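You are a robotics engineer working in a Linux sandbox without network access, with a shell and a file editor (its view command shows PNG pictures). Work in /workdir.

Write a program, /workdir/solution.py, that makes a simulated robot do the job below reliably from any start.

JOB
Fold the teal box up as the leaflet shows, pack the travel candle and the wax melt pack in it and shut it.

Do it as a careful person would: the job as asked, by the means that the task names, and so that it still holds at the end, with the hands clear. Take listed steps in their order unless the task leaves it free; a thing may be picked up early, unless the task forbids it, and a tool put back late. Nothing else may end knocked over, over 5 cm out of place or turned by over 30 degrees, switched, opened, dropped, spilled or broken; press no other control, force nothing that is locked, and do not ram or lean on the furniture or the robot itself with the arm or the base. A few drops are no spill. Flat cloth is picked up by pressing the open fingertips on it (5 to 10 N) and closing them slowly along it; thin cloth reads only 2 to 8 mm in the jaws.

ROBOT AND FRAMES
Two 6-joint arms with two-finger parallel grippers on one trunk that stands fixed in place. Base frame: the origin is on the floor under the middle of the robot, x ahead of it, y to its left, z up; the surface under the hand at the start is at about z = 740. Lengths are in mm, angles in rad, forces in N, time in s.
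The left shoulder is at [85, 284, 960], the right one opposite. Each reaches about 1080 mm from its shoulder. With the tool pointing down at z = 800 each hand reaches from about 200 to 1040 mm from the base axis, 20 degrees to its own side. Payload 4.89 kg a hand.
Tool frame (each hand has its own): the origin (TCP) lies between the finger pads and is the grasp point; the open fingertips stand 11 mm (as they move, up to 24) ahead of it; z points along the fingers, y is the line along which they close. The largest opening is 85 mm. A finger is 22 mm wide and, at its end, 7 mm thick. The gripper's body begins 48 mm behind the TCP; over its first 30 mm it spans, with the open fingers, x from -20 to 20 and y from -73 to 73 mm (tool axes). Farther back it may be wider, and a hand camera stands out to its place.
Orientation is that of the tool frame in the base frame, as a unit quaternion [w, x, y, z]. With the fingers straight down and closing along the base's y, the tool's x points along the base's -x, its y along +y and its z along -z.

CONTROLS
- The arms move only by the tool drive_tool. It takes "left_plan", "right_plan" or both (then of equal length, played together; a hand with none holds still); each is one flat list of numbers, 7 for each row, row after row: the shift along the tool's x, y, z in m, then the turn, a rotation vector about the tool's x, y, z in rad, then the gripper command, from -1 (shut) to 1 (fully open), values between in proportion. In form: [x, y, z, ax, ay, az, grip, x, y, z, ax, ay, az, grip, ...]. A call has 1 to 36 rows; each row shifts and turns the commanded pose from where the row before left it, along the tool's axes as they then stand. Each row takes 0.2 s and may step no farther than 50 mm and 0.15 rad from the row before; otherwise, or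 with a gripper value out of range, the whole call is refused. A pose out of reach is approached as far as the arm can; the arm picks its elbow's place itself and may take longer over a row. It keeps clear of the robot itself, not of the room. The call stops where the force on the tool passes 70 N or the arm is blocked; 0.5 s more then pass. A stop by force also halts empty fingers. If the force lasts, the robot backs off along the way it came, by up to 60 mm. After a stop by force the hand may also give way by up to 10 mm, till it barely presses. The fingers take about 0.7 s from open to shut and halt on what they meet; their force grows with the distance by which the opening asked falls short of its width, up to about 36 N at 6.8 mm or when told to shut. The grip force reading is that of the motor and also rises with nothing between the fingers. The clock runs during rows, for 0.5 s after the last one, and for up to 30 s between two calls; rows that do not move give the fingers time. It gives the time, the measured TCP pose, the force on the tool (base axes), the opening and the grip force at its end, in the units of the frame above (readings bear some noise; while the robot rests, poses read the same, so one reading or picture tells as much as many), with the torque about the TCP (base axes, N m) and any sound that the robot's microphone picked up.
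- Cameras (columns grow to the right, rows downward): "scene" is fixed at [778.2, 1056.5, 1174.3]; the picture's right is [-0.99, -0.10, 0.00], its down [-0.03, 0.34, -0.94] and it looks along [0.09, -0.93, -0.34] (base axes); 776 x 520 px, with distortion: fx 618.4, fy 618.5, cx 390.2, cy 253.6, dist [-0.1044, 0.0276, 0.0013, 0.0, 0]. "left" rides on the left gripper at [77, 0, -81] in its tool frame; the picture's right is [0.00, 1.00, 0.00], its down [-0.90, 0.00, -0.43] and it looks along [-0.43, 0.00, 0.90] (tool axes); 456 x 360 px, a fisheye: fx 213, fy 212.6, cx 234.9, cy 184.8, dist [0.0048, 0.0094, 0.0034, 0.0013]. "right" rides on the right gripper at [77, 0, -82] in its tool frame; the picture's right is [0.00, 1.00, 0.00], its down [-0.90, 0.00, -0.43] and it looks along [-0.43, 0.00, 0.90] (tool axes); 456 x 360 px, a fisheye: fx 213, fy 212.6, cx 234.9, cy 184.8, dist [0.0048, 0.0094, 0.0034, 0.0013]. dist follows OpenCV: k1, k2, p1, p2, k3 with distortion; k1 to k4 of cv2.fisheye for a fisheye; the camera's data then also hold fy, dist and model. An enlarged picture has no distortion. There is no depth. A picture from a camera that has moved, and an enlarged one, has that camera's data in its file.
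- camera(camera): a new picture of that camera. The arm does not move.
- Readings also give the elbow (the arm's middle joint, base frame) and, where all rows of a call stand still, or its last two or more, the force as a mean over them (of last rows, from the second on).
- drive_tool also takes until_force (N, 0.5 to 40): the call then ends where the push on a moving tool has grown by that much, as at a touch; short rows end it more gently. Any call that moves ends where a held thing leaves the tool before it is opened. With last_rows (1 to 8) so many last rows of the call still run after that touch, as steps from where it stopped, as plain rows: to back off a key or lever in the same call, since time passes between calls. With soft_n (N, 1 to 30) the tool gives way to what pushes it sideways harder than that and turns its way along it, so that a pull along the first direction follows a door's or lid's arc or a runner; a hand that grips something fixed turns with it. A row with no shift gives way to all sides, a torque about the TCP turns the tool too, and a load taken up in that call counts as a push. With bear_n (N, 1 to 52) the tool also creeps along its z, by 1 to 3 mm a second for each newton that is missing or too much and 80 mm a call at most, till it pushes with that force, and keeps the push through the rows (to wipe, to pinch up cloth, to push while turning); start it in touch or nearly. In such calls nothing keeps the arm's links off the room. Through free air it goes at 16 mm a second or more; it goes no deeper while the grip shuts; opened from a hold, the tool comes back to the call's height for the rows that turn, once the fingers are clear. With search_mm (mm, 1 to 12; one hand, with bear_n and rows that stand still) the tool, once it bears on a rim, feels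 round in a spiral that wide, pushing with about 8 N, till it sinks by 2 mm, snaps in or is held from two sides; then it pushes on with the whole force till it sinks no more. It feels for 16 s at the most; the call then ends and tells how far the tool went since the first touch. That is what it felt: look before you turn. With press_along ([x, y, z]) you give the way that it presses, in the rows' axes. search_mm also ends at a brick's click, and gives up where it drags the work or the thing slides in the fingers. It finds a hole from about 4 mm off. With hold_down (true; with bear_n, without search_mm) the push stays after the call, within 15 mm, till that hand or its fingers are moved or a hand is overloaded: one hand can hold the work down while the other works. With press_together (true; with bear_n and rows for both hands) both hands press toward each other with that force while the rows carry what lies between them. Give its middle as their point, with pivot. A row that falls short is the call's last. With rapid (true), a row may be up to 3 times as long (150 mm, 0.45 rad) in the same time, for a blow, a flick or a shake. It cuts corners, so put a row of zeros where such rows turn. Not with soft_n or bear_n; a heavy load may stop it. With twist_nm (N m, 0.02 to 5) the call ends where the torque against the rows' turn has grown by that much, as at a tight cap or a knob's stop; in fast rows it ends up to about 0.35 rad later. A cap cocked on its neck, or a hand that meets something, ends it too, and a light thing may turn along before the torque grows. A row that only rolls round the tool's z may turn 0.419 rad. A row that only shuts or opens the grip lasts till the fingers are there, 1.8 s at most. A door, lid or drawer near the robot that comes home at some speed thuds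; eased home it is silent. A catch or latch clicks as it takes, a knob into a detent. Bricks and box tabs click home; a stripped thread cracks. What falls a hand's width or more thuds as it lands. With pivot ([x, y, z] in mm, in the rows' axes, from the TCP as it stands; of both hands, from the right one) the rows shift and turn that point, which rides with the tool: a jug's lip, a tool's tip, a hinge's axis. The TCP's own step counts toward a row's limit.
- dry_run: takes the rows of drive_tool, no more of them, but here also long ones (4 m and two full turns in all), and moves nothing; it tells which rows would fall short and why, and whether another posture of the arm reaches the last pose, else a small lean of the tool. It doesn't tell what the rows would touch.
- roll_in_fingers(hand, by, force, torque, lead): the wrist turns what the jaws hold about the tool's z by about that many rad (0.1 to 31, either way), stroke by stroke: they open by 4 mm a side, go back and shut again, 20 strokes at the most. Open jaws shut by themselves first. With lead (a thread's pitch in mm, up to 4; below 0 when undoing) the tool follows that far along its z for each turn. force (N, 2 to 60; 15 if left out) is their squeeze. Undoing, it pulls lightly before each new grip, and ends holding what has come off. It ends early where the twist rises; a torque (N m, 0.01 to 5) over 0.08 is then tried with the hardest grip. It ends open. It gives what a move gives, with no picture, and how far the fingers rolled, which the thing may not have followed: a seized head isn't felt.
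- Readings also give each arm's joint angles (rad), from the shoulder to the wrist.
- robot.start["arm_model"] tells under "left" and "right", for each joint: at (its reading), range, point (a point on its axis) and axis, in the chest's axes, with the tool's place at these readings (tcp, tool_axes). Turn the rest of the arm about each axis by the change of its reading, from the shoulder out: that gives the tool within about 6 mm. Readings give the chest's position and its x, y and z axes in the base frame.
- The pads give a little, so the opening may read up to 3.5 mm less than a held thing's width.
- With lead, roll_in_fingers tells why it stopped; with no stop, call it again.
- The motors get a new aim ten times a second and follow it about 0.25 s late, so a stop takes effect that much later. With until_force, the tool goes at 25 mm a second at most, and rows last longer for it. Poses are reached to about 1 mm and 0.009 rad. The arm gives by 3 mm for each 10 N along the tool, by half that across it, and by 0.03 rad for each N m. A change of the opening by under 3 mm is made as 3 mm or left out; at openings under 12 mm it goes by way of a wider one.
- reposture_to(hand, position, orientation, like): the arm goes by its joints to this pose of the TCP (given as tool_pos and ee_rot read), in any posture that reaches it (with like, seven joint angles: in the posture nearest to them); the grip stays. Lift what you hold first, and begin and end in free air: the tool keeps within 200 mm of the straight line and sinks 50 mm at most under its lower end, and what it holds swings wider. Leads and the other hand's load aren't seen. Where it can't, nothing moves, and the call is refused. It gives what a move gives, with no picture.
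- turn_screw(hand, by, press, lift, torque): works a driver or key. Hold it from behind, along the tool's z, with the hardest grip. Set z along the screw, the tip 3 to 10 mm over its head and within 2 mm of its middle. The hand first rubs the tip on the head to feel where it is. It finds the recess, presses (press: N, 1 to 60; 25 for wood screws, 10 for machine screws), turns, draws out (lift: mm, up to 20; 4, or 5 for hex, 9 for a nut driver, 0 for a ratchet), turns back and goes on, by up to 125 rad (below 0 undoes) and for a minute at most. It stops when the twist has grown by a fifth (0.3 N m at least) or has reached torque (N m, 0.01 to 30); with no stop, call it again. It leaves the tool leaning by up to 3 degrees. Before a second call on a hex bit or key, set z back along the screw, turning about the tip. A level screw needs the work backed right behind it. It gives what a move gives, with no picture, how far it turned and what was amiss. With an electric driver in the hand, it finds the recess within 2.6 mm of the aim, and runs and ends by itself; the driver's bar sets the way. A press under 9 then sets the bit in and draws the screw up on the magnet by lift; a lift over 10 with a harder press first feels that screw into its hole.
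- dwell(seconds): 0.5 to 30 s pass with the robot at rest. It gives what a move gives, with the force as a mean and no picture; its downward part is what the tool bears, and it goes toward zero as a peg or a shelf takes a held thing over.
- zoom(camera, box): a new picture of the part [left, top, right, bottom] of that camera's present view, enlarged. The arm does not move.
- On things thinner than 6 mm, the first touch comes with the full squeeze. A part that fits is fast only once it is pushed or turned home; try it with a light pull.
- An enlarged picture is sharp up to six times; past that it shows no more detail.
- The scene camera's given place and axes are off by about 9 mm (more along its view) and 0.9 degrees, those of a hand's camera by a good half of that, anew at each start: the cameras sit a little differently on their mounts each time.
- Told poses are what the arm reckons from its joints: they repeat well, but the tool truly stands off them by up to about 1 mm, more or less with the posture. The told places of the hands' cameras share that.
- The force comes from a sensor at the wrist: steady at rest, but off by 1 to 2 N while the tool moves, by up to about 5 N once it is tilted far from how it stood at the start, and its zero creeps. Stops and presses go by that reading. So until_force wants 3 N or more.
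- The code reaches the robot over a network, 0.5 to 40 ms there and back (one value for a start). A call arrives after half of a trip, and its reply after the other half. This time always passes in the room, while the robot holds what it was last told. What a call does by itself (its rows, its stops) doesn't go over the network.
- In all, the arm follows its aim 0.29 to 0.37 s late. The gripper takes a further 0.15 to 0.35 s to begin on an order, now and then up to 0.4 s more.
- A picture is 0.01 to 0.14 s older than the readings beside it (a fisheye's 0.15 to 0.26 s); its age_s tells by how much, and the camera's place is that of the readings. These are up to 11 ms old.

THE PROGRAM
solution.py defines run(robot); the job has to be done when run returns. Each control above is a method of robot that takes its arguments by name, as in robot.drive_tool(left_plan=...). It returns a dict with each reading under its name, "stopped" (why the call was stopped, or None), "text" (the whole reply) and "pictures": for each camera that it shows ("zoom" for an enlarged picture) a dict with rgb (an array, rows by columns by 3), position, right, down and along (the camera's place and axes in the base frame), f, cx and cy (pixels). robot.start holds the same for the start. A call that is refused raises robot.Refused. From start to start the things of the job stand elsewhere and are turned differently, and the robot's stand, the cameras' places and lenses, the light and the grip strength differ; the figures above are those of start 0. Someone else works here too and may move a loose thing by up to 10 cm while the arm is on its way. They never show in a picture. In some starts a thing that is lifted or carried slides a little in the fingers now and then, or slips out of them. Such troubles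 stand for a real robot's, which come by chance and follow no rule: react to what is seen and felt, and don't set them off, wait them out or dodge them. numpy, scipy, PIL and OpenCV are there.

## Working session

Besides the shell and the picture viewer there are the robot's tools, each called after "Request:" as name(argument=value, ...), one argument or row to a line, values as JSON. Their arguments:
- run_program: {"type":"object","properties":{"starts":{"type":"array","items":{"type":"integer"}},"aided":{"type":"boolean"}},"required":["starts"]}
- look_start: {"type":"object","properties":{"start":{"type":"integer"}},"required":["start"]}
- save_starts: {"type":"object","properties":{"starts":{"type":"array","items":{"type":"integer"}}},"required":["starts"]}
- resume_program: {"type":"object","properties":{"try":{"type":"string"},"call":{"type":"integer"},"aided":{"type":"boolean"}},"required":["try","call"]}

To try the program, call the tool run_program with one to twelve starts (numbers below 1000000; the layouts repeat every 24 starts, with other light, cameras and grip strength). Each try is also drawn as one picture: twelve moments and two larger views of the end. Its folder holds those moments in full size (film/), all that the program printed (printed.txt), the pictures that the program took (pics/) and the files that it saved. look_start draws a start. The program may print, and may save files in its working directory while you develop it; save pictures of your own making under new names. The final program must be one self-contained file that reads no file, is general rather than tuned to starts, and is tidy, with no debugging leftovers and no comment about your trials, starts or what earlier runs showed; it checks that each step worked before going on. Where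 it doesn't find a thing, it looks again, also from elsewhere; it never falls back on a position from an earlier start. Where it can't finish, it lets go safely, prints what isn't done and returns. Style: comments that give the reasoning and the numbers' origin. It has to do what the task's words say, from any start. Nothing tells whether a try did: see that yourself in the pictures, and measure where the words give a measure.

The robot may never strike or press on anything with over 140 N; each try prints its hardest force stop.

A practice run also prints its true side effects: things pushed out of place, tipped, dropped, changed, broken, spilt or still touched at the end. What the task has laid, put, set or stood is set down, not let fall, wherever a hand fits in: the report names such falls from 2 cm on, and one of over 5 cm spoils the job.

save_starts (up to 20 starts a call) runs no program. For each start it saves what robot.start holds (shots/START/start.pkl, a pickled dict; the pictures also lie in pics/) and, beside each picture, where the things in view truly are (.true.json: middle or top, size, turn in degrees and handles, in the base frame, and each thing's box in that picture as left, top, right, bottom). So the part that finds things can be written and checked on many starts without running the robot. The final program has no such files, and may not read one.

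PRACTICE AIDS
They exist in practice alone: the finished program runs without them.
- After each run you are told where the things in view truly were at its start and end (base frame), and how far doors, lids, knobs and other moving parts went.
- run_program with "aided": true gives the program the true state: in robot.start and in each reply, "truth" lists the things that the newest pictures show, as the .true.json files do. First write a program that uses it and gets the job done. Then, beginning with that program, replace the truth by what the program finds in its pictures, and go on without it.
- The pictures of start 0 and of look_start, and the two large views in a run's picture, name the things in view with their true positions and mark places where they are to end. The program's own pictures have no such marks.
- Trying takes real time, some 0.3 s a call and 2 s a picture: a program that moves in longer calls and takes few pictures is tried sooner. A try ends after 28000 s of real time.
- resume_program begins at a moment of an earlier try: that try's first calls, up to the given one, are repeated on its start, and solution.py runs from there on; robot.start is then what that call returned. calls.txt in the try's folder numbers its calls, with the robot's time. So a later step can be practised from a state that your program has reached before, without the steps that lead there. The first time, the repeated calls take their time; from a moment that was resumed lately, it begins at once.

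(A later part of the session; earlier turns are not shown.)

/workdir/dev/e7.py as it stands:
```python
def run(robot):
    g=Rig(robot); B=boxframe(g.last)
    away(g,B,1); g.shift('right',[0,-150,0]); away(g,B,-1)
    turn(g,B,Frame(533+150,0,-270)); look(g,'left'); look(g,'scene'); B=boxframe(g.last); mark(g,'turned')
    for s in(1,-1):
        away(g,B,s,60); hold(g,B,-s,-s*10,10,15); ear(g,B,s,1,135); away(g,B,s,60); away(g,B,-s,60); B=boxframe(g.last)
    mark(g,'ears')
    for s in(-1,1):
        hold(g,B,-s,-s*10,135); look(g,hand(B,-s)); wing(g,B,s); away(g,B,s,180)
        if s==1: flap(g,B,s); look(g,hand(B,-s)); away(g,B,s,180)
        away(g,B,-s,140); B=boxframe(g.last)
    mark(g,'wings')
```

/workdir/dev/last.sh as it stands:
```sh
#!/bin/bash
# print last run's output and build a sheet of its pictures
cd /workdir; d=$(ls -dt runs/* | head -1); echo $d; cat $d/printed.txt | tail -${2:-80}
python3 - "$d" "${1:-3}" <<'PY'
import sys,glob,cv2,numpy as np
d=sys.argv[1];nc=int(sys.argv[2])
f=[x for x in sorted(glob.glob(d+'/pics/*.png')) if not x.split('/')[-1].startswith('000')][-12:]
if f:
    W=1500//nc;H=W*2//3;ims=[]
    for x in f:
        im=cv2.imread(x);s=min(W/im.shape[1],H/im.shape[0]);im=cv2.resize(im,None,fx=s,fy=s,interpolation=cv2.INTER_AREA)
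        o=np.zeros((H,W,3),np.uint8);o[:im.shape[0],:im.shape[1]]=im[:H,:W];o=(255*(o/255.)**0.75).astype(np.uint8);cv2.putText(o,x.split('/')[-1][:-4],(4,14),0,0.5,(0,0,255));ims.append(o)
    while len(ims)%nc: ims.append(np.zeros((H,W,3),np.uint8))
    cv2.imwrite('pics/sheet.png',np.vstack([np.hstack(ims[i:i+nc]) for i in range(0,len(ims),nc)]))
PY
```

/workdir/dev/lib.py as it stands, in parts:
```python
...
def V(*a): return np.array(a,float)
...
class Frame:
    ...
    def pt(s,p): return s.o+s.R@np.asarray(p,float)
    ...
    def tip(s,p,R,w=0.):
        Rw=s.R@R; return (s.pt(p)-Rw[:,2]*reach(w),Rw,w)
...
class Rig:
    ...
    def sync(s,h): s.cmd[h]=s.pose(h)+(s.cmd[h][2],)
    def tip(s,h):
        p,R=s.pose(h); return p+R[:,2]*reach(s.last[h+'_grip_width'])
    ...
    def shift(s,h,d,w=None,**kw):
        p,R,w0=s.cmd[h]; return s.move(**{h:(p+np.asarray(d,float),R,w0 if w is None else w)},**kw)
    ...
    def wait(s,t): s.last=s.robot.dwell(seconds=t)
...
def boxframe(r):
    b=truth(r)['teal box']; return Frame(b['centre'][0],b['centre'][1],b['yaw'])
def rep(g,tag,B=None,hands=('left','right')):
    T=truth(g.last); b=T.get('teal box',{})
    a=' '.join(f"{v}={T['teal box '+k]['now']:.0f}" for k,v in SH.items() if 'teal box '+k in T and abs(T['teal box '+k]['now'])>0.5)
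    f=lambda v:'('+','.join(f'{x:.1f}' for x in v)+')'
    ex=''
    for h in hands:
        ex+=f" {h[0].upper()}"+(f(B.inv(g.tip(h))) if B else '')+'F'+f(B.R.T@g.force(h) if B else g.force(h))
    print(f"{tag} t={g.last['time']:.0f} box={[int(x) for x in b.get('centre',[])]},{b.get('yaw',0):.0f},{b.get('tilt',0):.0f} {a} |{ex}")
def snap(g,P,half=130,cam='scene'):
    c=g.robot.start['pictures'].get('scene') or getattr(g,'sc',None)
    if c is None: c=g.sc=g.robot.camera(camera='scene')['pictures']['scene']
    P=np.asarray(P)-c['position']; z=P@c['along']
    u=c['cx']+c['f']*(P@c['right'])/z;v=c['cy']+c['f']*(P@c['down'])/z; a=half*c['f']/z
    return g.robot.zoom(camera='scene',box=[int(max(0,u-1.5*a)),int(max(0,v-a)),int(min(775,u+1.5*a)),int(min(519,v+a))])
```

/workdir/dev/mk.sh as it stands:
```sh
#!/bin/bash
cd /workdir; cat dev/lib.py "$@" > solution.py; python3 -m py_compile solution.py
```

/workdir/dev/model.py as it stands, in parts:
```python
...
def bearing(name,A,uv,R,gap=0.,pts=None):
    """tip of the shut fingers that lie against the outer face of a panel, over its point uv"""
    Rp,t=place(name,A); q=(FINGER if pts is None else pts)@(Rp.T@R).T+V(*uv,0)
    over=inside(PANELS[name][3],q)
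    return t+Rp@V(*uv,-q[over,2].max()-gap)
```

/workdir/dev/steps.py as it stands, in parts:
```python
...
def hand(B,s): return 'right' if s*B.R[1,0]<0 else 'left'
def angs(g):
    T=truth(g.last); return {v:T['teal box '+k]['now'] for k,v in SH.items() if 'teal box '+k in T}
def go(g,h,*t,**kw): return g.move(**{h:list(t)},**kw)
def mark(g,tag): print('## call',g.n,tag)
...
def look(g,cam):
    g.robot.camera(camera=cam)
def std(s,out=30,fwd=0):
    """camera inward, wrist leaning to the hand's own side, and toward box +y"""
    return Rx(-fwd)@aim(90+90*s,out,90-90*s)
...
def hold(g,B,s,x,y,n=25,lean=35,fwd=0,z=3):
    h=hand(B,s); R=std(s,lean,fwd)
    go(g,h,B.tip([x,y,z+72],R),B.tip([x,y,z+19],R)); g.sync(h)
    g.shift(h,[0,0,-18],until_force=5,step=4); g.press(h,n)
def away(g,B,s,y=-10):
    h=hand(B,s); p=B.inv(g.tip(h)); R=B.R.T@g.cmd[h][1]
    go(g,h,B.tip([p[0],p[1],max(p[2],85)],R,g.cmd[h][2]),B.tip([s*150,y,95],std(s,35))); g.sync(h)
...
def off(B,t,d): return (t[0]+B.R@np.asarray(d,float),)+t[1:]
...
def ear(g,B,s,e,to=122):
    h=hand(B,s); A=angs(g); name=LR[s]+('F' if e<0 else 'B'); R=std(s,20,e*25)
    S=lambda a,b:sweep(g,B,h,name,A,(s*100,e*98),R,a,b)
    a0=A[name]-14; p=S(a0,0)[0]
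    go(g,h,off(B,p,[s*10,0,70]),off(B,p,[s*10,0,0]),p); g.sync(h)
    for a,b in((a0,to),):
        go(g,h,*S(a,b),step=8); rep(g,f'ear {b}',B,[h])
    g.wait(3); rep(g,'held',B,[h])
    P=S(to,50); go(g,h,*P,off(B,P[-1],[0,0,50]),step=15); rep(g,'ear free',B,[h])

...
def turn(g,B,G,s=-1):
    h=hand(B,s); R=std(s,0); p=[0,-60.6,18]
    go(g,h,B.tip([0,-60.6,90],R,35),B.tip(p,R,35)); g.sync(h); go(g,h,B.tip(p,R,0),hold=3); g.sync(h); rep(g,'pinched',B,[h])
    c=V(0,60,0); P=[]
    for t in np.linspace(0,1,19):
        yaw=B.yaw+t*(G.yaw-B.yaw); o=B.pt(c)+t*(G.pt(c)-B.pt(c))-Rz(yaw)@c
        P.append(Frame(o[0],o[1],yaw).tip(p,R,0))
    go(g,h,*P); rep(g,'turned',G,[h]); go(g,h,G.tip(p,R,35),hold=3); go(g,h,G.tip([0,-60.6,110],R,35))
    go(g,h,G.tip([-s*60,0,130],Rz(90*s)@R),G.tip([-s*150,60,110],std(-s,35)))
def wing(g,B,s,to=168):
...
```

View /workdir/pics/leaf.png

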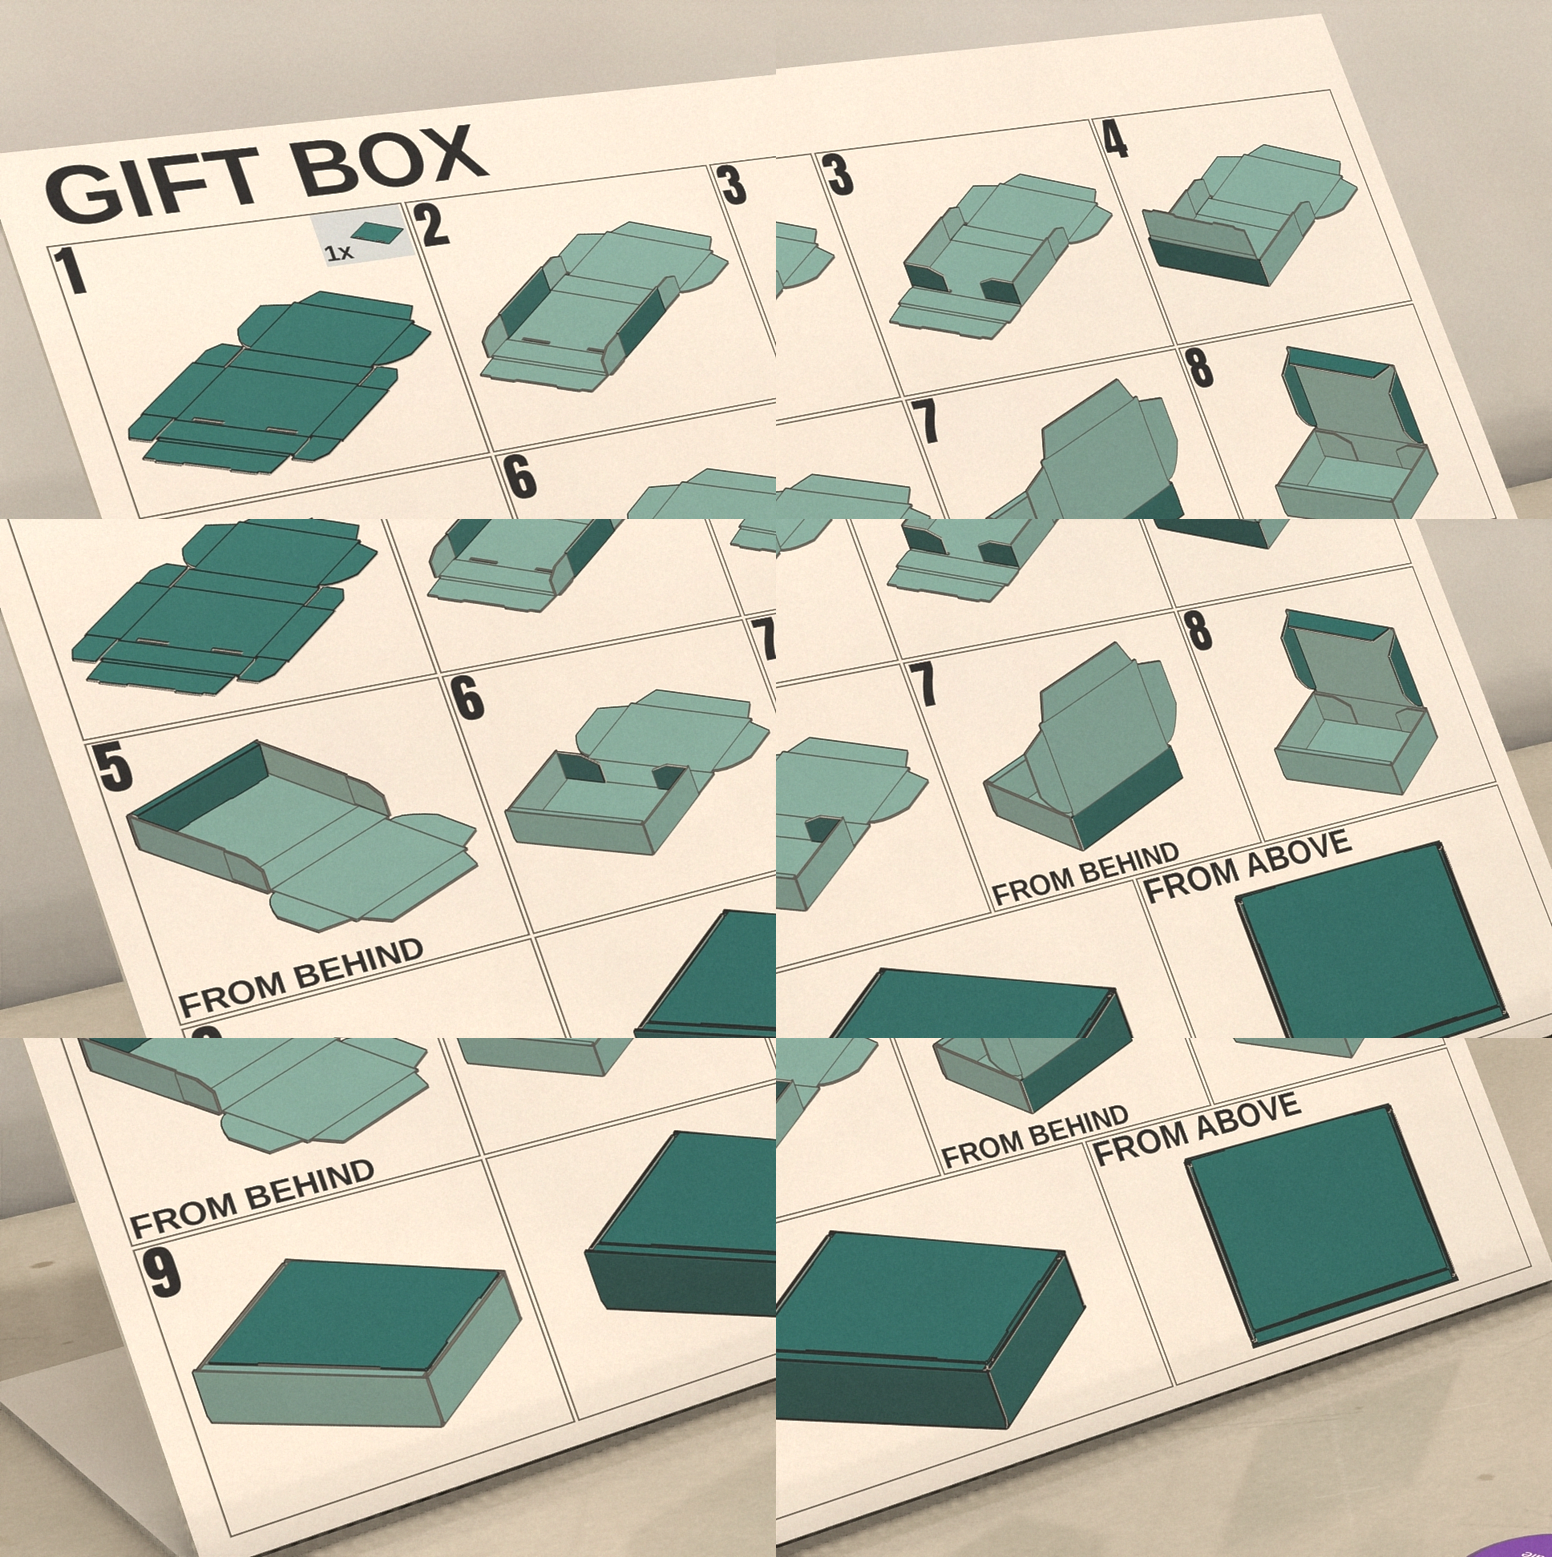

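View /workdir/pics/blank.png

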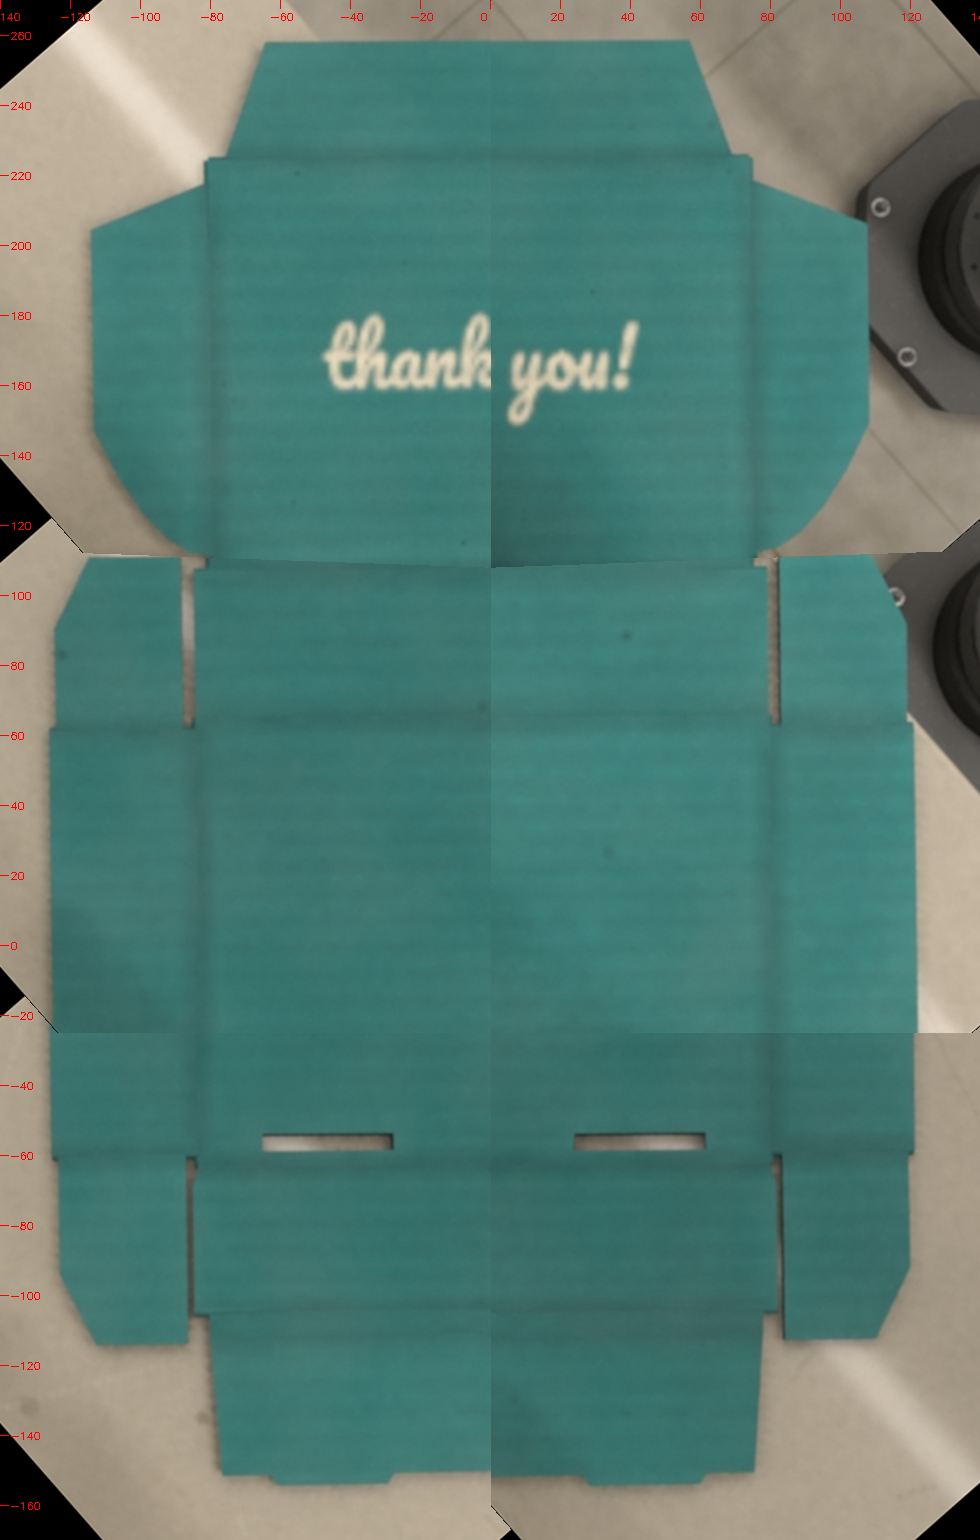

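```bash
cd /workdir; sed -i 's/G.tip(\[-s\*60,0,130\],Rz(90\*s)@R)/G.tip([-s*60,0,130],Rz(-90*s)@R)/' dev/steps.py; dev/mk.sh dev/model.py dev/steps.py dev/e7.py; sed -n '/^def run/,$p' runs/027_start15/solution.py
```

```text
def run(robot):
    g=Rig(robot); B=boxframe(g.last); h='right'; W=45; pts=finger_points(1,W)
    def P(a,fw=90):
        R=std(1,10,np.interp(a,[20,120],[-15,0])); wt=min(a*.6,85)
        return B.tip(bearing('IW',{'FW':fw,'WT':wt,'IW':a-wt},(20,np.interp(a,[60,150],[-143,-143])),R,pts=pts*[1,1,1]-[0,W/2,0])-R[:,1]*W/2,R,W)
    def S(): print('   ',g.last[h+'_grip_width'],g.last[h+'_finger_force'],[(k,v) for k,v in g.last.items() if 'sound' in k or 'hear' in k or 'micro' in k])
    go(g,h,off(B,g.cmd[h],[0,-45,-10]),off(B,P(0),[40,-60,-45]),off(B,P(0),[0,-50,-30]),P(0),step=15); rep(g,'up',B,[h])
    for a in (60,100,130,150):
        go(g,h,P(a-20),P(a-10),P(a),step=8); rep(g,f'roll {a}',B,[h])
    R=std(1,10); mark(g,'rolled')
    for yi,z,w in ((-43,12,24),(-48,14,19),(-52,16,15),(-56,18,5)):
        go(g,h,B.tip([20,yi-max(w,9)/2,z],R,w),step=2,hold=3); rep(g,f'w {w}',B,[h]); S()
    mark(g,'pinched')
    go(g,h,B.tip([20,-60.6,12],R,5),step=2,hold=3); rep(g,f'down',B,[h]); S();look(g,'left')
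    go(g,h,B.tip([20,-60.6,14],R,30),step=3,hold=6); rep(g,f'open',B,[h]); S()
    go(g,h,B.tip([20,-60.6,90],R,40)); rep(g,'free',B,[h]); look(g,'left')
```

Request:
resume_program(
  try="027_start15",
  call=80,
  aided=true,
)

```text
start 15: the program ran to its end; ended at 338 s after 60 calls; force stops 0; side effects: none; picture: runs/029_start15/film.png
truly, at the start (base frame, mm): teal box middle [735.0, -130.0, 741.0], turned -105.0 degrees; travel candle middle [817.0, 123.0, 754.0], turned 78.0 degrees; teal box inside top [737.0, -131.0, 743.0], turned -105.0 degrees; wax melt pack middle [739.0, -315.0, 751.0], turned -130.0 degrees; teal box right side middle [709.0, -229.0, 741.0], turned to 0.0 degrees (shut 90.0, open 0.0); teal box right front ear middle [625.0, -207.0, 741.0], turned to -0.0 degrees (shut 90.0, open 0.0); teal box right back ear middle [790.0, -250.0, 741.0], turned to 0.0 degrees (shut 90.0, open 0.0); teal box front wall middle [653.0, -109.0, 741.0], turned to -0.0 degrees (shut 90.0, open 0.0); teal box wall top middle [630.0, -103.0, 741.0], turned to -0.0 degrees (shut 90.0, open 0.0); teal box right lid wing middle [873.0, -262.0, 741.0], turned to 0.0 degrees (shut 90.0, open 0.0); teal box inner wall middle [607.0, -97.0, 741.0], turned to 0.0 degrees (shut 90.0, open 0.0); teal box back wall middle [817.0, -152.0, 741.0], turned to -0.0 degrees (shut 90.0, open 0.0); teal box lid middle [894.0, -173.0, 741.0], turned to -0.0 degrees (shut 90.0, open 0.0); teal box left front ear middle [678.0, -10.0, 741.0], turned to -0.0 degrees (shut 90.0, open 0.0); teal box left side middle [761.0, -32.0, 741.0], turned to 0.0 degrees (shut 90.0, open 0.0); teal box left back ear middle [842.0, -54.0, 741.0], turned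 to 0.0 degrees (shut 90.0, open 0.0)
truly, at the end (base frame, mm): teal box middle [685.0, 10.0, 742.0], turned 97.0 degrees; travel candle middle [817.0, 123.0, 754.0], turned 78.0 degrees; teal box inside top [683.0, 10.0, 743.0], turned 97.0 degrees; wax melt pack middle [739.0, -315.0, 751.0], turned -130.0 degrees; teal box left lid wing middle [528.0, -85.0, 757.0], turned to 92.9 degrees (shut 90.0, open 0.0); teal box right lid wing middle [510.0, 68.0, 757.0], turned to 88.7 degrees (shut 90.0, open 0.0); teal box left back ear middle [624.0, -57.0, 762.0], turned to 71.5 degrees (shut 90.0, open 0.0); teal box right back ear middle [611.0, 61.0, 762.0], turned to 72.6 degrees (shut 90.0, open 0.0); teal box lid middle [522.0, -9.0, 741.0], turned to 0.0 degrees (shut 90.0, open 0.0); teal box lid flap middle [466.0, -15.0, 757.0], turned to 99.7 degrees (shut 90.0, open 0.0); teal box left side middle [694.0, -71.0, 762.0], turned to 90.3 degrees (shut 90.0, open 0.0); teal box back wall middle [601.0, 0.0, 742.0], turned to -0.0 degrees (shut 90.0, open 0.0); teal box right side middle [676.0, 91.0, 762.0], turned to 90.3 degrees (shut 90.0, open 0.0); teal box left front ear middle [752.0, -38.0, 762.0], turned to 89.5 degrees (shut 90.0, open 0.0); teal box right front ear middle [739.0, 73.0, 762.0], turned to 89.5 degrees (shut 90.0, open 0.0); teal box wall top middle [746.0, 17.0, 783.0], turned to 78.4 degrees (shut 90.0, open 0.0)
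truly, parts that move: teal box right side turns from 90 (shut) to 0 (open) degrees: 0 at the start, 0 to 90.4 on the way, 90.3 at the end; teal box right front ear turns from 90 (shut) to 0 (open) degrees: -0 at the start, -0 to 89.5 on the way, 89.5 at the end; teal box right back ear turns from 90 (shut) to 0 (open) degrees: 0 at the start, -36.1 to 128.4 on the way, 72.6 at the end; teal box front wall turns from 90 (shut) to 0 (open) degrees: -0 at the start, -0 to 89.7 on the way, 89.4 at the end; teal box wall top turns from 90 (shut) to 0 (open) degrees: -0 at the start, -0 to 78.4 on the way, 78.4 at the end; teal box right lid wing turns from 90 (shut) to 0 (open) degrees: 0 at the start, 0 to 153.5 on the way, 88.7 at the end; teal box inner wall turns from 90 (shut) to 0 (open) degrees: 0 at the start, 0 to 102.9 on the way, 100.4 at the end; teal box back wall turns from 90 (shut) to 0 (open) degrees: -0 at the start, -0.1 to 0.1 on the way, -0 at the end
pinched t=189 box=[542, 1, 742],-92,0 LS=90 RS=90 RF=90 LB=-37 RB=-36 FW=90 WT=78 IW=103 | L(0.5,-61.2,17.8)F(-0.2,-0.2,-0.0)
turned t=198 box=[683, 1, 742],90,0 LS=90 RS=90 RF=90 LB=-37 RB=-36 FW=90 WT=78 IW=103 | L(1.8,-61.2,17.8)F(0.6,0.1,-0.4)
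## call 12 turned
ear 135 t=224 box=[684, 1, 741],90,0 LS=90 RS=90 LB=-37 RB=128 FW=89 WT=78 IW=101 | L(41.7,48.7,19.5)F(-0.2,1.1,-1.1)
held t=228 box=[684, 1, 741],90,0 LS=90 RS=90 LB=-37 RB=128 FW=89 WT=78 IW=101 | L(41.4,48.6,19.6)F(-0.3,1.2,-1.1)
ear free t=231 box=[684, 1, 741],90,0 LS=90 RS=90 LB=-37 RB=73 FW=89 WT=78 IW=101 | L(60.4,93.5,69.5)F(-0.4,0.5,-1.7)
ear 135 t=250 box=[684, 0, 741],90,0 LS=90 RS=90 LB=126 RB=73 FW=89 WT=78 IW=100 | R(-42.3,48.0,19.9)F(2.0,1.3,3.0)
held t=254 box=[684, 0, 741],90,0 LS=90 RS=90 LB=126 RB=73 FW=89 WT=78 IW=100 | R(-42.2,48.0,19.9)F(1.9,1.1,2.7)
ear free t=258 box=[684, 0, 741],90,0 LS=90 RS=90 LB=72 RB=73 FW=89 WT=78 IW=100 | R(-60.2,92.8,69.8)F(1.0,0.3,1.4)
## call 32 ears
held t=281 box=[685, 1, 742],90,0 LS=90 RS=90 RF=90 LB=72 RB=73 WT=78 IW=100 LW=160 | R(-53.9,171.5,16.3)F(-1.4,0.1,8.6)
wing free t=285 box=[685, 1, 742],90,0 LS=90 RS=90 RF=90 LB=72 RB=73 WT=78 IW=100 LW=93 | R(-102.4,185.5,60.5)F(1.9,-1.1,4.6)
held t=308 box=[685, 0, 742],90,0 LS=90 RS=90 LF=90 LB=72 RB=73 WT=78 IW=100 LW=93 RW=154 | L(54.4,171.3,17.2)F(2.4,3.2,2.4)
wing free t=312 box=[685, 0, 742],90,0 LS=90 RS=90 LF=90 LB=72 RB=73 WT=78 IW=100 LW=93 RW=89 | L(102.3,185.8,59.8)F(-0.6,0.2,-3.2)
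flap 45 t=319 box=[684, 2, 742],91,0 LS=90 RS=90 LF=90 LB=72 RB=73 WT=78 IW=100 LID=3 LW=93 RW=89 FL=13 | L(57.5,257.4,-0.4)F(4.6,0.3,-7.9)
flap 100 t=323 box=[685, 10, 742],97,0 LS=90 RS=90 LF=90 LB=72 RB=73 WT=78 IW=100 LW=93 RW=89 FL=105 | L(25.2,231.2,27.8)F(1.5,3.5,-1.5)
flap 172 t=325 box=[685, 10, 742],97,0 LS=90 RS=90 LF=90 LB=72 RB=73 WT=78 IW=100 LW=93 RW=89 FL=171 | L(25.0,199.0,12.2)F(-0.2,2.8,1.6)
held t=330 box=[685, 10, 742],97,0 LS=90 RS=90 LF=90 LB=72 RB=73 WT=78 IW=100 LW=93 RW=89 FL=171 | L(25.0,199.1,12.0)F(0.1,2.0,1.3)
flap free t=333 box=[685, 10, 742],97,0 LS=90 RS=90 LF=90 LB=72 RB=73 WT=78 IW=100 LW=93 RW=89 FL=100 | L(43.8,250.8,59.2)F(-0.6,0.3,-2.3)
## call 60 wings
```

```bash
cd /workdir; dev/last.sh 3 1; tail -5 runs/029_start15/calls.txt | cut -c1-200
```

```text
runs/029_start15
## call 60 wings
136 329.9 s dwell
137 333.4 s drive_tool
138 333.4 s camera
139 335.3 s drive_tool
140 337.6 s drive_tool
```

View /workdir/pics/sheet.png

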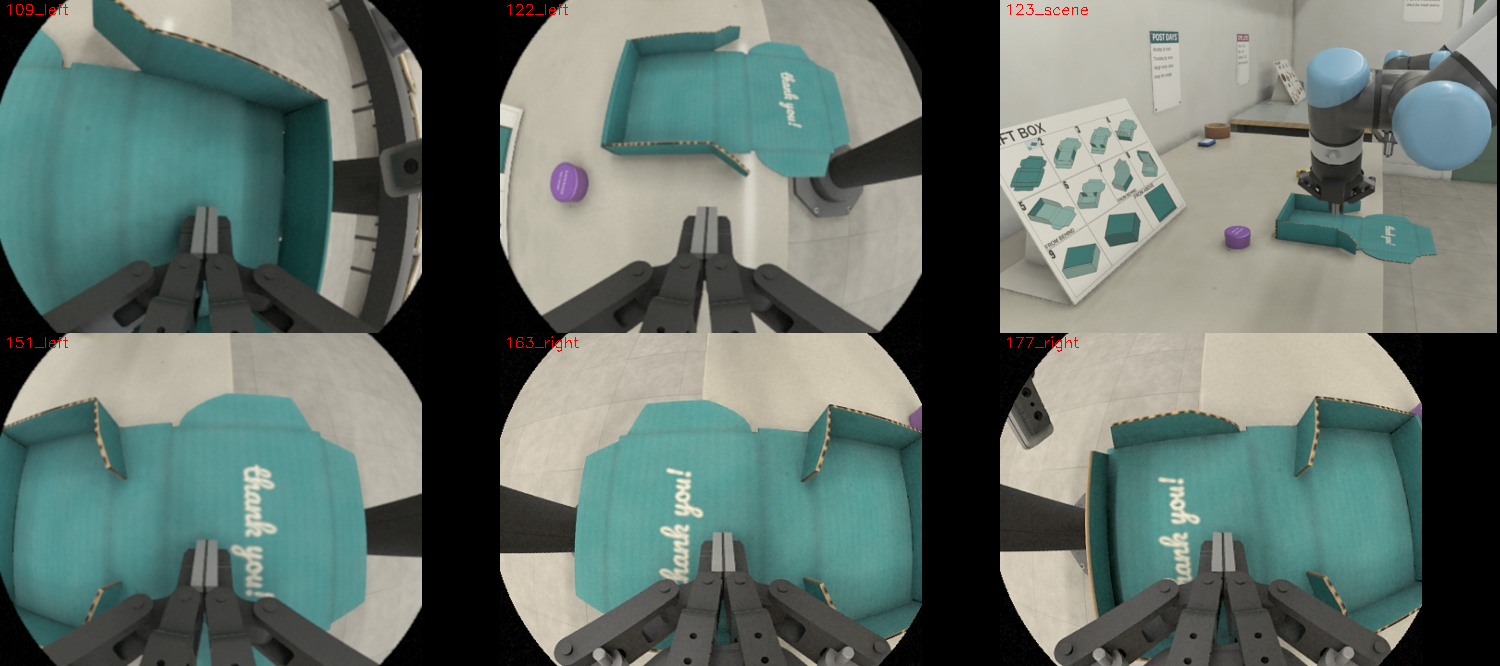

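```bash
cd /workdir; cat >> dev/steps.py <<'E'
def lidpose(B,s,bw,lid,uv,R,gap=0.): return B.tip(bearing('LID',{'BW':bw,'LID':lid},uv,R,gap),R)
def raise_back(g,B,s,to=92):
    h=hand(B,s); R=std(s,45,10)
    L=lambda a:lidpose(B,s,a,0,(s*np.interp(a,[0,70],[79,60]),195),R)
    p=L(-3)
    go(g,h,off(B,p,[s*50,0,90]),off(B,p,[s*50,0,0]),p); g.sync(h)
    for a,b in((-3,30),(30,60),(60,to)):
        go(g,h,*[L(t) for t in np.linspace(a,b,6)],step=15); rep(g,f'back {b}',B,[h])
    g.wait(3); rep(g,'held',B,[h]); look(g,hand(B,-s))
    P=[L(t) for t in np.linspace(to,40,6)]; go(g,h,*P,off(B,P[-1],[s*60,10,0]),step=15); rep(g,'back free',B,[h])
E
cat > dev/e8.py <<'E'
def snd(g): print('   ',[(k,v) for k,v in g.last.items() if k not in('truth','text','pictures') and not k.startswith(('left','right','chest'))])
def run(robot):
    g=Rig(robot); B=boxframe(g.last)
    hold(g,B,-1,-10,20,25); raise_back(g,B,1); away(g,B,-1); B=boxframe(g.last); look(g,'scene'); mark(g,'raised')
    hold(g,B,-1,-45,-63,20,30,-25,z=44); rep(g,'hold',B); look(g,'right')
    s=1;h='left'; A=angs(g)
    def L(bw,lid):
        a=bw+lid; return lidpose(B,s,bw,lid,(np.interp(a,[40,90,150],[70,45,15]),205),std(s,np.interp(a,[60,170],[45,30]),np.interp(a,[90,170],[10,0])))
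    p=L(A['BW']-8,0); go(g,h,off(B,p,[60,10,0]),p)
    path=[(A['BW']-8,0),(90,0),(90,30),(90,50),(88,65),(86,75),(86,82),(88,87),(90,90),(90,92)]
    for a,b in zip(path,path[1:]):
        go(g,h,*[L(*(V(*a)+(V(*b)-V(*a))*t)) for t in np.linspace(0,1,5)[1:]],step=12); rep(g,f'shut {b}',B,[h]); snd(g)
        if b[1] in(50,82): look(g,'right')
    g.wait(4); rep(g,'held',B); look(g,'right')
    g.shift(h,[0,0,10],step=3); rep(g,'up10',B); g.wait(2); rep(g,'up10',B);g.shift(h,[0,0,60],step=10); g.wait(2); rep(g,'up',B); look(g,'right'); snap(g,B.pt([0,0,30]))
E
dev/mk.sh dev/model.py dev/steps.py dev/e8.py
```

```text
(no output)
```

Request:
resume_program(
  try="029_start15",
  call=140,
  aided=true,
)

```text
start 15: the program crashed; ended at 370 s after 17 calls; force stops 1, the hardest at 70 N; side effects: gift post roll is still touched; picture: runs/030_start15/film.png
truly, at the start (base frame, mm): teal box middle [735.0, -130.0, 741.0], turned -105.0 degrees; travel candle middle [817.0, 123.0, 754.0], turned 78.0 degrees; teal box inside top [737.0, -131.0, 743.0], turned -105.0 degrees; wax melt pack middle [739.0, -315.0, 751.0], turned -130.0 degrees; teal box right side middle [709.0, -229.0, 741.0], turned to 0.0 degrees (shut 90.0, open 0.0); teal box right front ear middle [625.0, -207.0, 741.0], turned to -0.0 degrees (shut 90.0, open 0.0); teal box right back ear middle [790.0, -250.0, 741.0], turned to 0.0 degrees (shut 90.0, open 0.0); teal box front wall middle [653.0, -109.0, 741.0], turned to -0.0 degrees (shut 90.0, open 0.0); teal box wall top middle [630.0, -103.0, 741.0], turned to -0.0 degrees (shut 90.0, open 0.0); teal box right lid wing middle [873.0, -262.0, 741.0], turned to 0.0 degrees (shut 90.0, open 0.0); teal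 box inner wall middle [607.0, -97.0, 741.0], turned to 0.0 degrees (shut 90.0, open 0.0); teal box back wall middle [817.0, -152.0, 741.0], turned to -0.0 degrees (shut 90.0, open 0.0); teal box lid middle [894.0, -173.0, 741.0], turned to -0.0 degrees (shut 90.0, open 0.0); teal box left front ear middle [678.0, -10.0, 741.0], turned to -0.0 degrees (shut 90.0, open 0.0); teal box left side middle [761.0, -32.0, 741.0], turned to 0.0 degrees (shut 90.0, open 0.0); teal box left back ear middle [842.0, -54.0, 741.0], turned to 0.0 degrees (shut 90.0, open 0.0)
truly, at the end (base frame, mm): teal box middle [696.0, 4.0, 741.0], turned 86.0 degrees; travel candle middle [817.0, 123.0, 754.0], turned 78.0 degrees; teal box inside top [694.0, 4.0, 743.0], turned 86.0 degrees; wax melt pack middle [739.0, -315.0, 751.0], turned -130.0 degrees; teal box wall top middle [757.0, 0.0, 783.0], turned to 80.9 degrees (shut 90.0, open 0.0); teal box front wall middle [760.0, 0.0, 762.0], turned to 89.3 degrees (shut 90.0, open 0.0); teal box inner wall middle [753.0, 0.0, 763.0], turned to 98.0 degrees (shut 90.0, open 0.0); teal box left side middle [691.0, -78.0, 762.0], turned to 88.5 degrees (shut 90.0, open 0.0); teal box right lid wing middle [554.0, 90.0, 791.0], turned to 88.7 degrees (shut 90.0, open 0.0); teal box right front ear middle [760.0, 56.0, 763.0], turned to 89.5 degrees (shut 90.0, open 0.0); teal box left back ear middle [624.0, -52.0, 762.0], turned to 71.4 degrees (shut 90.0, open 0.0); teal box lid middle [543.0, 13.0, 777.0], turned to 34.2 degrees (shut 90.0, open 0.0); teal box right side middle [701.0, 86.0, 762.0], turned to 88.5 degrees (shut 90.0, open 0.0); teal box right back ear middle [632.0, 68.0, 762.0], turned to 72.5 degrees (shut 90.0,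 open 0.0); teal box lid flap middle [507.0, 16.0, 823.0], turned to 99.9 degrees (shut 90.0, open 0.0); teal box back wall middle [611.0, 9.0, 742.0], turned to 1.4 degrees (shut 90.0, open 0.0)
truly, parts that move: teal box right side turns from 90 (shut) to 0 (open) degrees: 0 at the start, 0 to 90.4 on the way, 88.5 at the end; teal box right front ear turns from 90 (shut) to 0 (open) degrees: -0 at the start, -0 to 89.5 on the way, 89.5 at the end; teal box right back ear turns from 90 (shut) to 0 (open) degrees: 0 at the start, -36.1 to 128.4 on the way, 72.5 at the end; teal box front wall turns from 90 (shut) to 0 (open) degrees: -0 at the start, -0 to 89.7 on the way, 89.3 at the end; teal box wall top turns from 90 (shut) to 0 (open) degrees: -0 at the start, -0 to 80.9 on the way, 80.9 at the end; teal box right lid wing turns from 90 (shut) to 0 (open) degrees: 0 at the start, 0 to 153.5 on the way, 88.7 at the end; teal box inner wall turns from 90 (shut) to 0 (open) degrees: 0 at the start, 0 to 102.9 on the way, 98 at the end; teal box back wall turns from 90 (shut) to 0 (open) degrees: -0 at the start, -0.1 to 16.1 on the way, 1.4 at the end
back 30 t=348 box=[685, 10, 741],97,0 LS=88 RS=88 RF=90 LB=72 RB=73 FW=89 WT=78 IW=100 BW=16 LID=16 RW=89 FL=100 | L(71.7,191.5,42.0)F(2.2,0.0,-4.7)
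back 60 t=350 box=[685, 10, 741],97,0 LS=88 RS=88 LB=73 RB=73 FW=89 WT=78 IW=100 BW=16 LID=54 LW=93 RW=89 FL=100 | L(62.7,153.5,102.0)F(-0.8,1.7,-3.9)
back 92 t=353 box=[693, 7, 741],91,0 LS=88 RS=88 LB=73 RB=73 FW=89 WT=78 IW=100 BW=16 LID=85 LW=73 RW=89 FL=100 | L(60.0,75.4,133.0)F(0.2,4.0,-3.2)
held t=356 box=[692, 7, 741],91,0 LS=88 RS=88 LB=73 RB=73 FW=89 WT=78 IW=100 BW=16 LID=85 LW=72 RW=89 FL=100 | L(60.2,75.2,132.9)F(-0.1,3.8,-3.2)
back free t=360 box=[696, 4, 741],86,0 LS=88 RS=88 RF=90 LB=71 RB=72 FW=89 WT=78 IW=100 BW=1 LID=33 RW=89 FL=100 | L(127.7,193.4,62.7)F(-1.0,0.1,-2.6)
## call 12 raised
hold t=368 box=[696, 4, 743],86,2 LS=88 RS=88 RF=90 LB=71 RB=72 FW=89 WT=81 IW=98 BW=1 LID=34 RW=89 FL=100 | L(93.7,225.6,62.6)F(-0.9,0.3,-2.4) R(-45.6,-63.5,49.1)F(1.1,0.5,16.2)
STOP stopped in row 7 (left hand): the force on the tool passed its limit at 70 N (the readings are from after the stop); the commanded pose is now the measured one
Traceback (most recent call last):
  File "solution.py", line 257, in run
    p=L(A['BW']-8,0); go(g,h,off(B,p,[60,10,0]),p)
                      ~~^^^^^^^^^^^^^^^^^^^^^^^^^^
  File "solution.py", line 143, in go
    def go(g,h,*t,**kw): return g.move(**{h:list(t)},**kw)
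                                ~~~~~~^^^^^^^^^^^^^^^^^^^^
  File "solution.py", line 70, in move
    if not ('until_force' in kw and 'as was asked' in (s.last['stopped'] or '')): raise RuntimeError('move failed')
                                                                                  ^^^^^^^^^^^^^^^^^^^^^^^^^^^^^^^^^
RuntimeError: move failed
```

```bash
cd /workdir; dev/last.sh 3 60 | sed 's/LS=90 RS=90//; s/[LR]F=90//g' | cut -c1-210
```

```text
runs/030_start15
back 30 t=348 box=[685, 10, 741],97,0 LS=88 RS=88  LB=72 RB=73 FW=89 WT=78 IW=100 BW=16 LID=16 RW=89 FL=100 | L(71.7,191.5,42.0)F(2.2,0.0,-4.7)
back 60 t=350 box=[685, 10, 741],97,0 LS=88 RS=88 LB=73 RB=73 FW=89 WT=78 IW=100 BW=16 LID=54 LW=93 RW=89 FL=100 | L(62.7,153.5,102.0)F(-0.8,1.7,-3.9)
back 92 t=353 box=[693, 7, 741],91,0 LS=88 RS=88 LB=73 RB=73 FW=89 WT=78 IW=100 BW=16 LID=85 LW=73 RW=89 FL=100 | L(60.0,75.4,133.0)F(0.2,4.0,-3.2)
held t=356 box=[692, 7, 741],91,0 LS=88 RS=88 LB=73 RB=73 FW=89 WT=78 IW=100 BW=16 LID=85 LW=72 RW=89 FL=100 | L(60.2,75.2,132.9)F(-0.1,3.8,-3.2)
back free t=360 box=[696, 4, 741],86,0 LS=88 RS=88  LB=71 RB=72 FW=89 WT=78 IW=100 BW=1 LID=33 RW=89 FL=100 | L(127.7,193.4,62.7)F(-1.0,0.1,-2.6)
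## call 12 raised
hold t=368 box=[696, 4, 743],86,2 LS=88 RS=88  LB=71 RB=72 FW=89 WT=81 IW=98 BW=1 LID=34 RW=89 FL=100 | L(93.7,225.6,62.6)F(-0.9,0.3,-2.4) R(-45.6,-63.5,49.1)F(1.1,0.5,16.2)
STOP stopped in row 7 (left hand): the force on the tool passed its limit at 70 N (the readings are from after the stop); the commanded pose is now the measured one
Traceback (most recent call last):
  File "solution.py", line 257, in run
    p=L(A['BW']-8,0); go(g,h,off(B,p,[60,10,0]),p)
                      ~~^^^^^^^^^^^^^^^^^^^^^^^^^^
  File "solution.py", line 143, in go
    def go(g,h,*t,**kw): return g.move(**{h:list(t)},**kw)
                                ~~~~~~^^^^^^^^^^^^^^^^^^^^
  File "solution.py", line 70, in move
    if not ('until_force' in kw and 'as was asked' in (s.last['stopped'] or '')): raise RuntimeError('move failed')
                                                                                  ^^^^^^^^^^^^^^^^^^^^^^^^^^^^^^^^^
RuntimeError: move failed
```

View /workdir/pics/sheet.png

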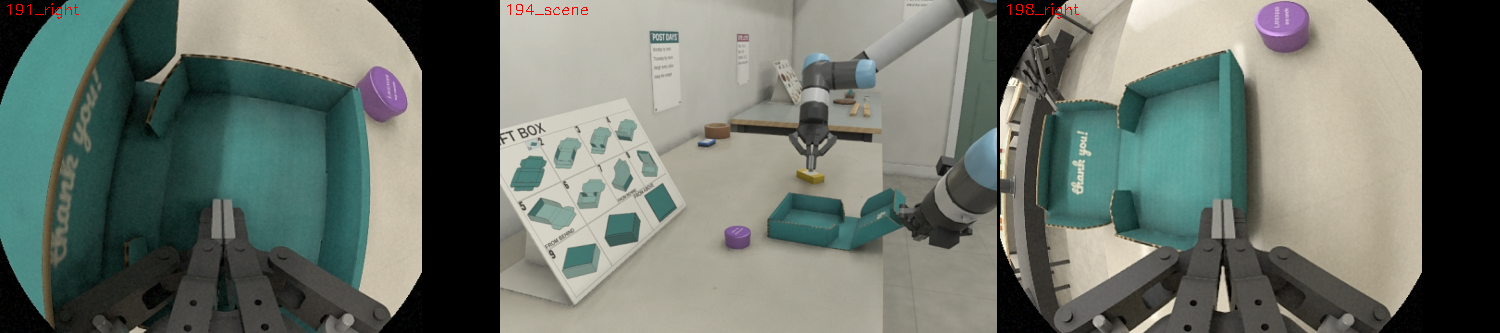

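```bash
cd /workdir
cat > dev/e8.py <<'E'
def snd(g):
    x=[(k,v) for k,v in g.last.items() if k not in('truth','text','pictures','time','stopped') and not k.startswith(('left','right','chest'))]
    if x: print('   ',x)
def run(robot):
    g=Rig(robot); B=boxframe(g.last)
    for s in(-1,1):
        away(g,B,s,60); hold(g,B,-s,-s*25,0,15); ear(g,B,s,1,165); away(g,B,s,60); away(g,B,-s,60); B=boxframe(g.last)
    mark(g,'ears')
    away(g,B,1,195); hold(g,B,-1,-10,10,25,15,-25); raise_back(g,B,1); away(g,B,-1); B=boxframe(g.last); look(g,'scene'); mark(g,'raised')
    hold(g,B,-1,-45,-62,20,30,-20,z=44); rep(g,'hold',B); look(g,'right')
    s=1;h='left'; A=angs(g); assert A['BW']>30
    def L(bw,lid):
        a=bw+lid; return lidpose(B,s,bw,lid,(np.interp(a,[40,90,150],[70,45,15]),205),std(s,np.interp(a,[60,170],[45,30]),np.interp(a,[90,170],[10,0])))
    p=L(A['BW']-8,0); go(g,h,off(B,p,[60,10,0]),p)
    path=[(A['BW']-8,0),(90,0),(90,30),(90,50),(88,65),(86,75),(86,82),(88,87),(90,90),(90,92)]
    for a,b in zip(path,path[1:]):
        go(g,h,*[L(*(V(*a)+(V(*b)-V(*a))*t)) for t in np.linspace(0,1,5)[1:]],step=12); rep(g,f'shut {b}',B,[h]); snd(g)
        if b[1] in(50,82): look(g,'right')
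    g.wait(4); rep(g,'held',B); look(g,'right')
    g.shift(h,[0,0,10],step=3); rep(g,'up10',B); g.wait(2); rep(g,'up10',B);g.shift(h,[0,0,60],step=10); g.wait(2); rep(g,'up',B); look(g,'right'); snap(g,B.pt([0,0,30]))
E
sed -i "s/name=LR\[s\]+('F' if e<0 else 'B'); R=std(s,20,e\*25)/name=LR[s]+('F' if e<0 else 'B'); R=lambda a:std(s,np.interp(a,[90,150],[20,5]),e*np.interp(a,[90,150],[25,5]))/" dev/steps.py
python3 - <<'E'
import re
s=open('/workdir/dev/lib.py').read()
s=s.replace("if 'teal box '+k in T and abs(T['teal box '+k]['now'])>0.5)","if 'teal box '+k in T and abs(T['teal box '+k]['now'])>0.5 and not (v in('LS','RS','LF','RF','FW') and abs(T['teal box '+k]['now']-90)<1.5 and getattr(g,'quiet',0)))")
open('/workdir/dev/lib.py','w').write(s)
E
sed -i 's/g=Rig(robot); B=boxframe(g.last)$/g=Rig(robot); g.quiet=1; B=boxframe(g.last)/' dev/e8.py
dev/mk.sh dev/model.py dev/steps.py dev/e8.py
```

```text
(no output)
```

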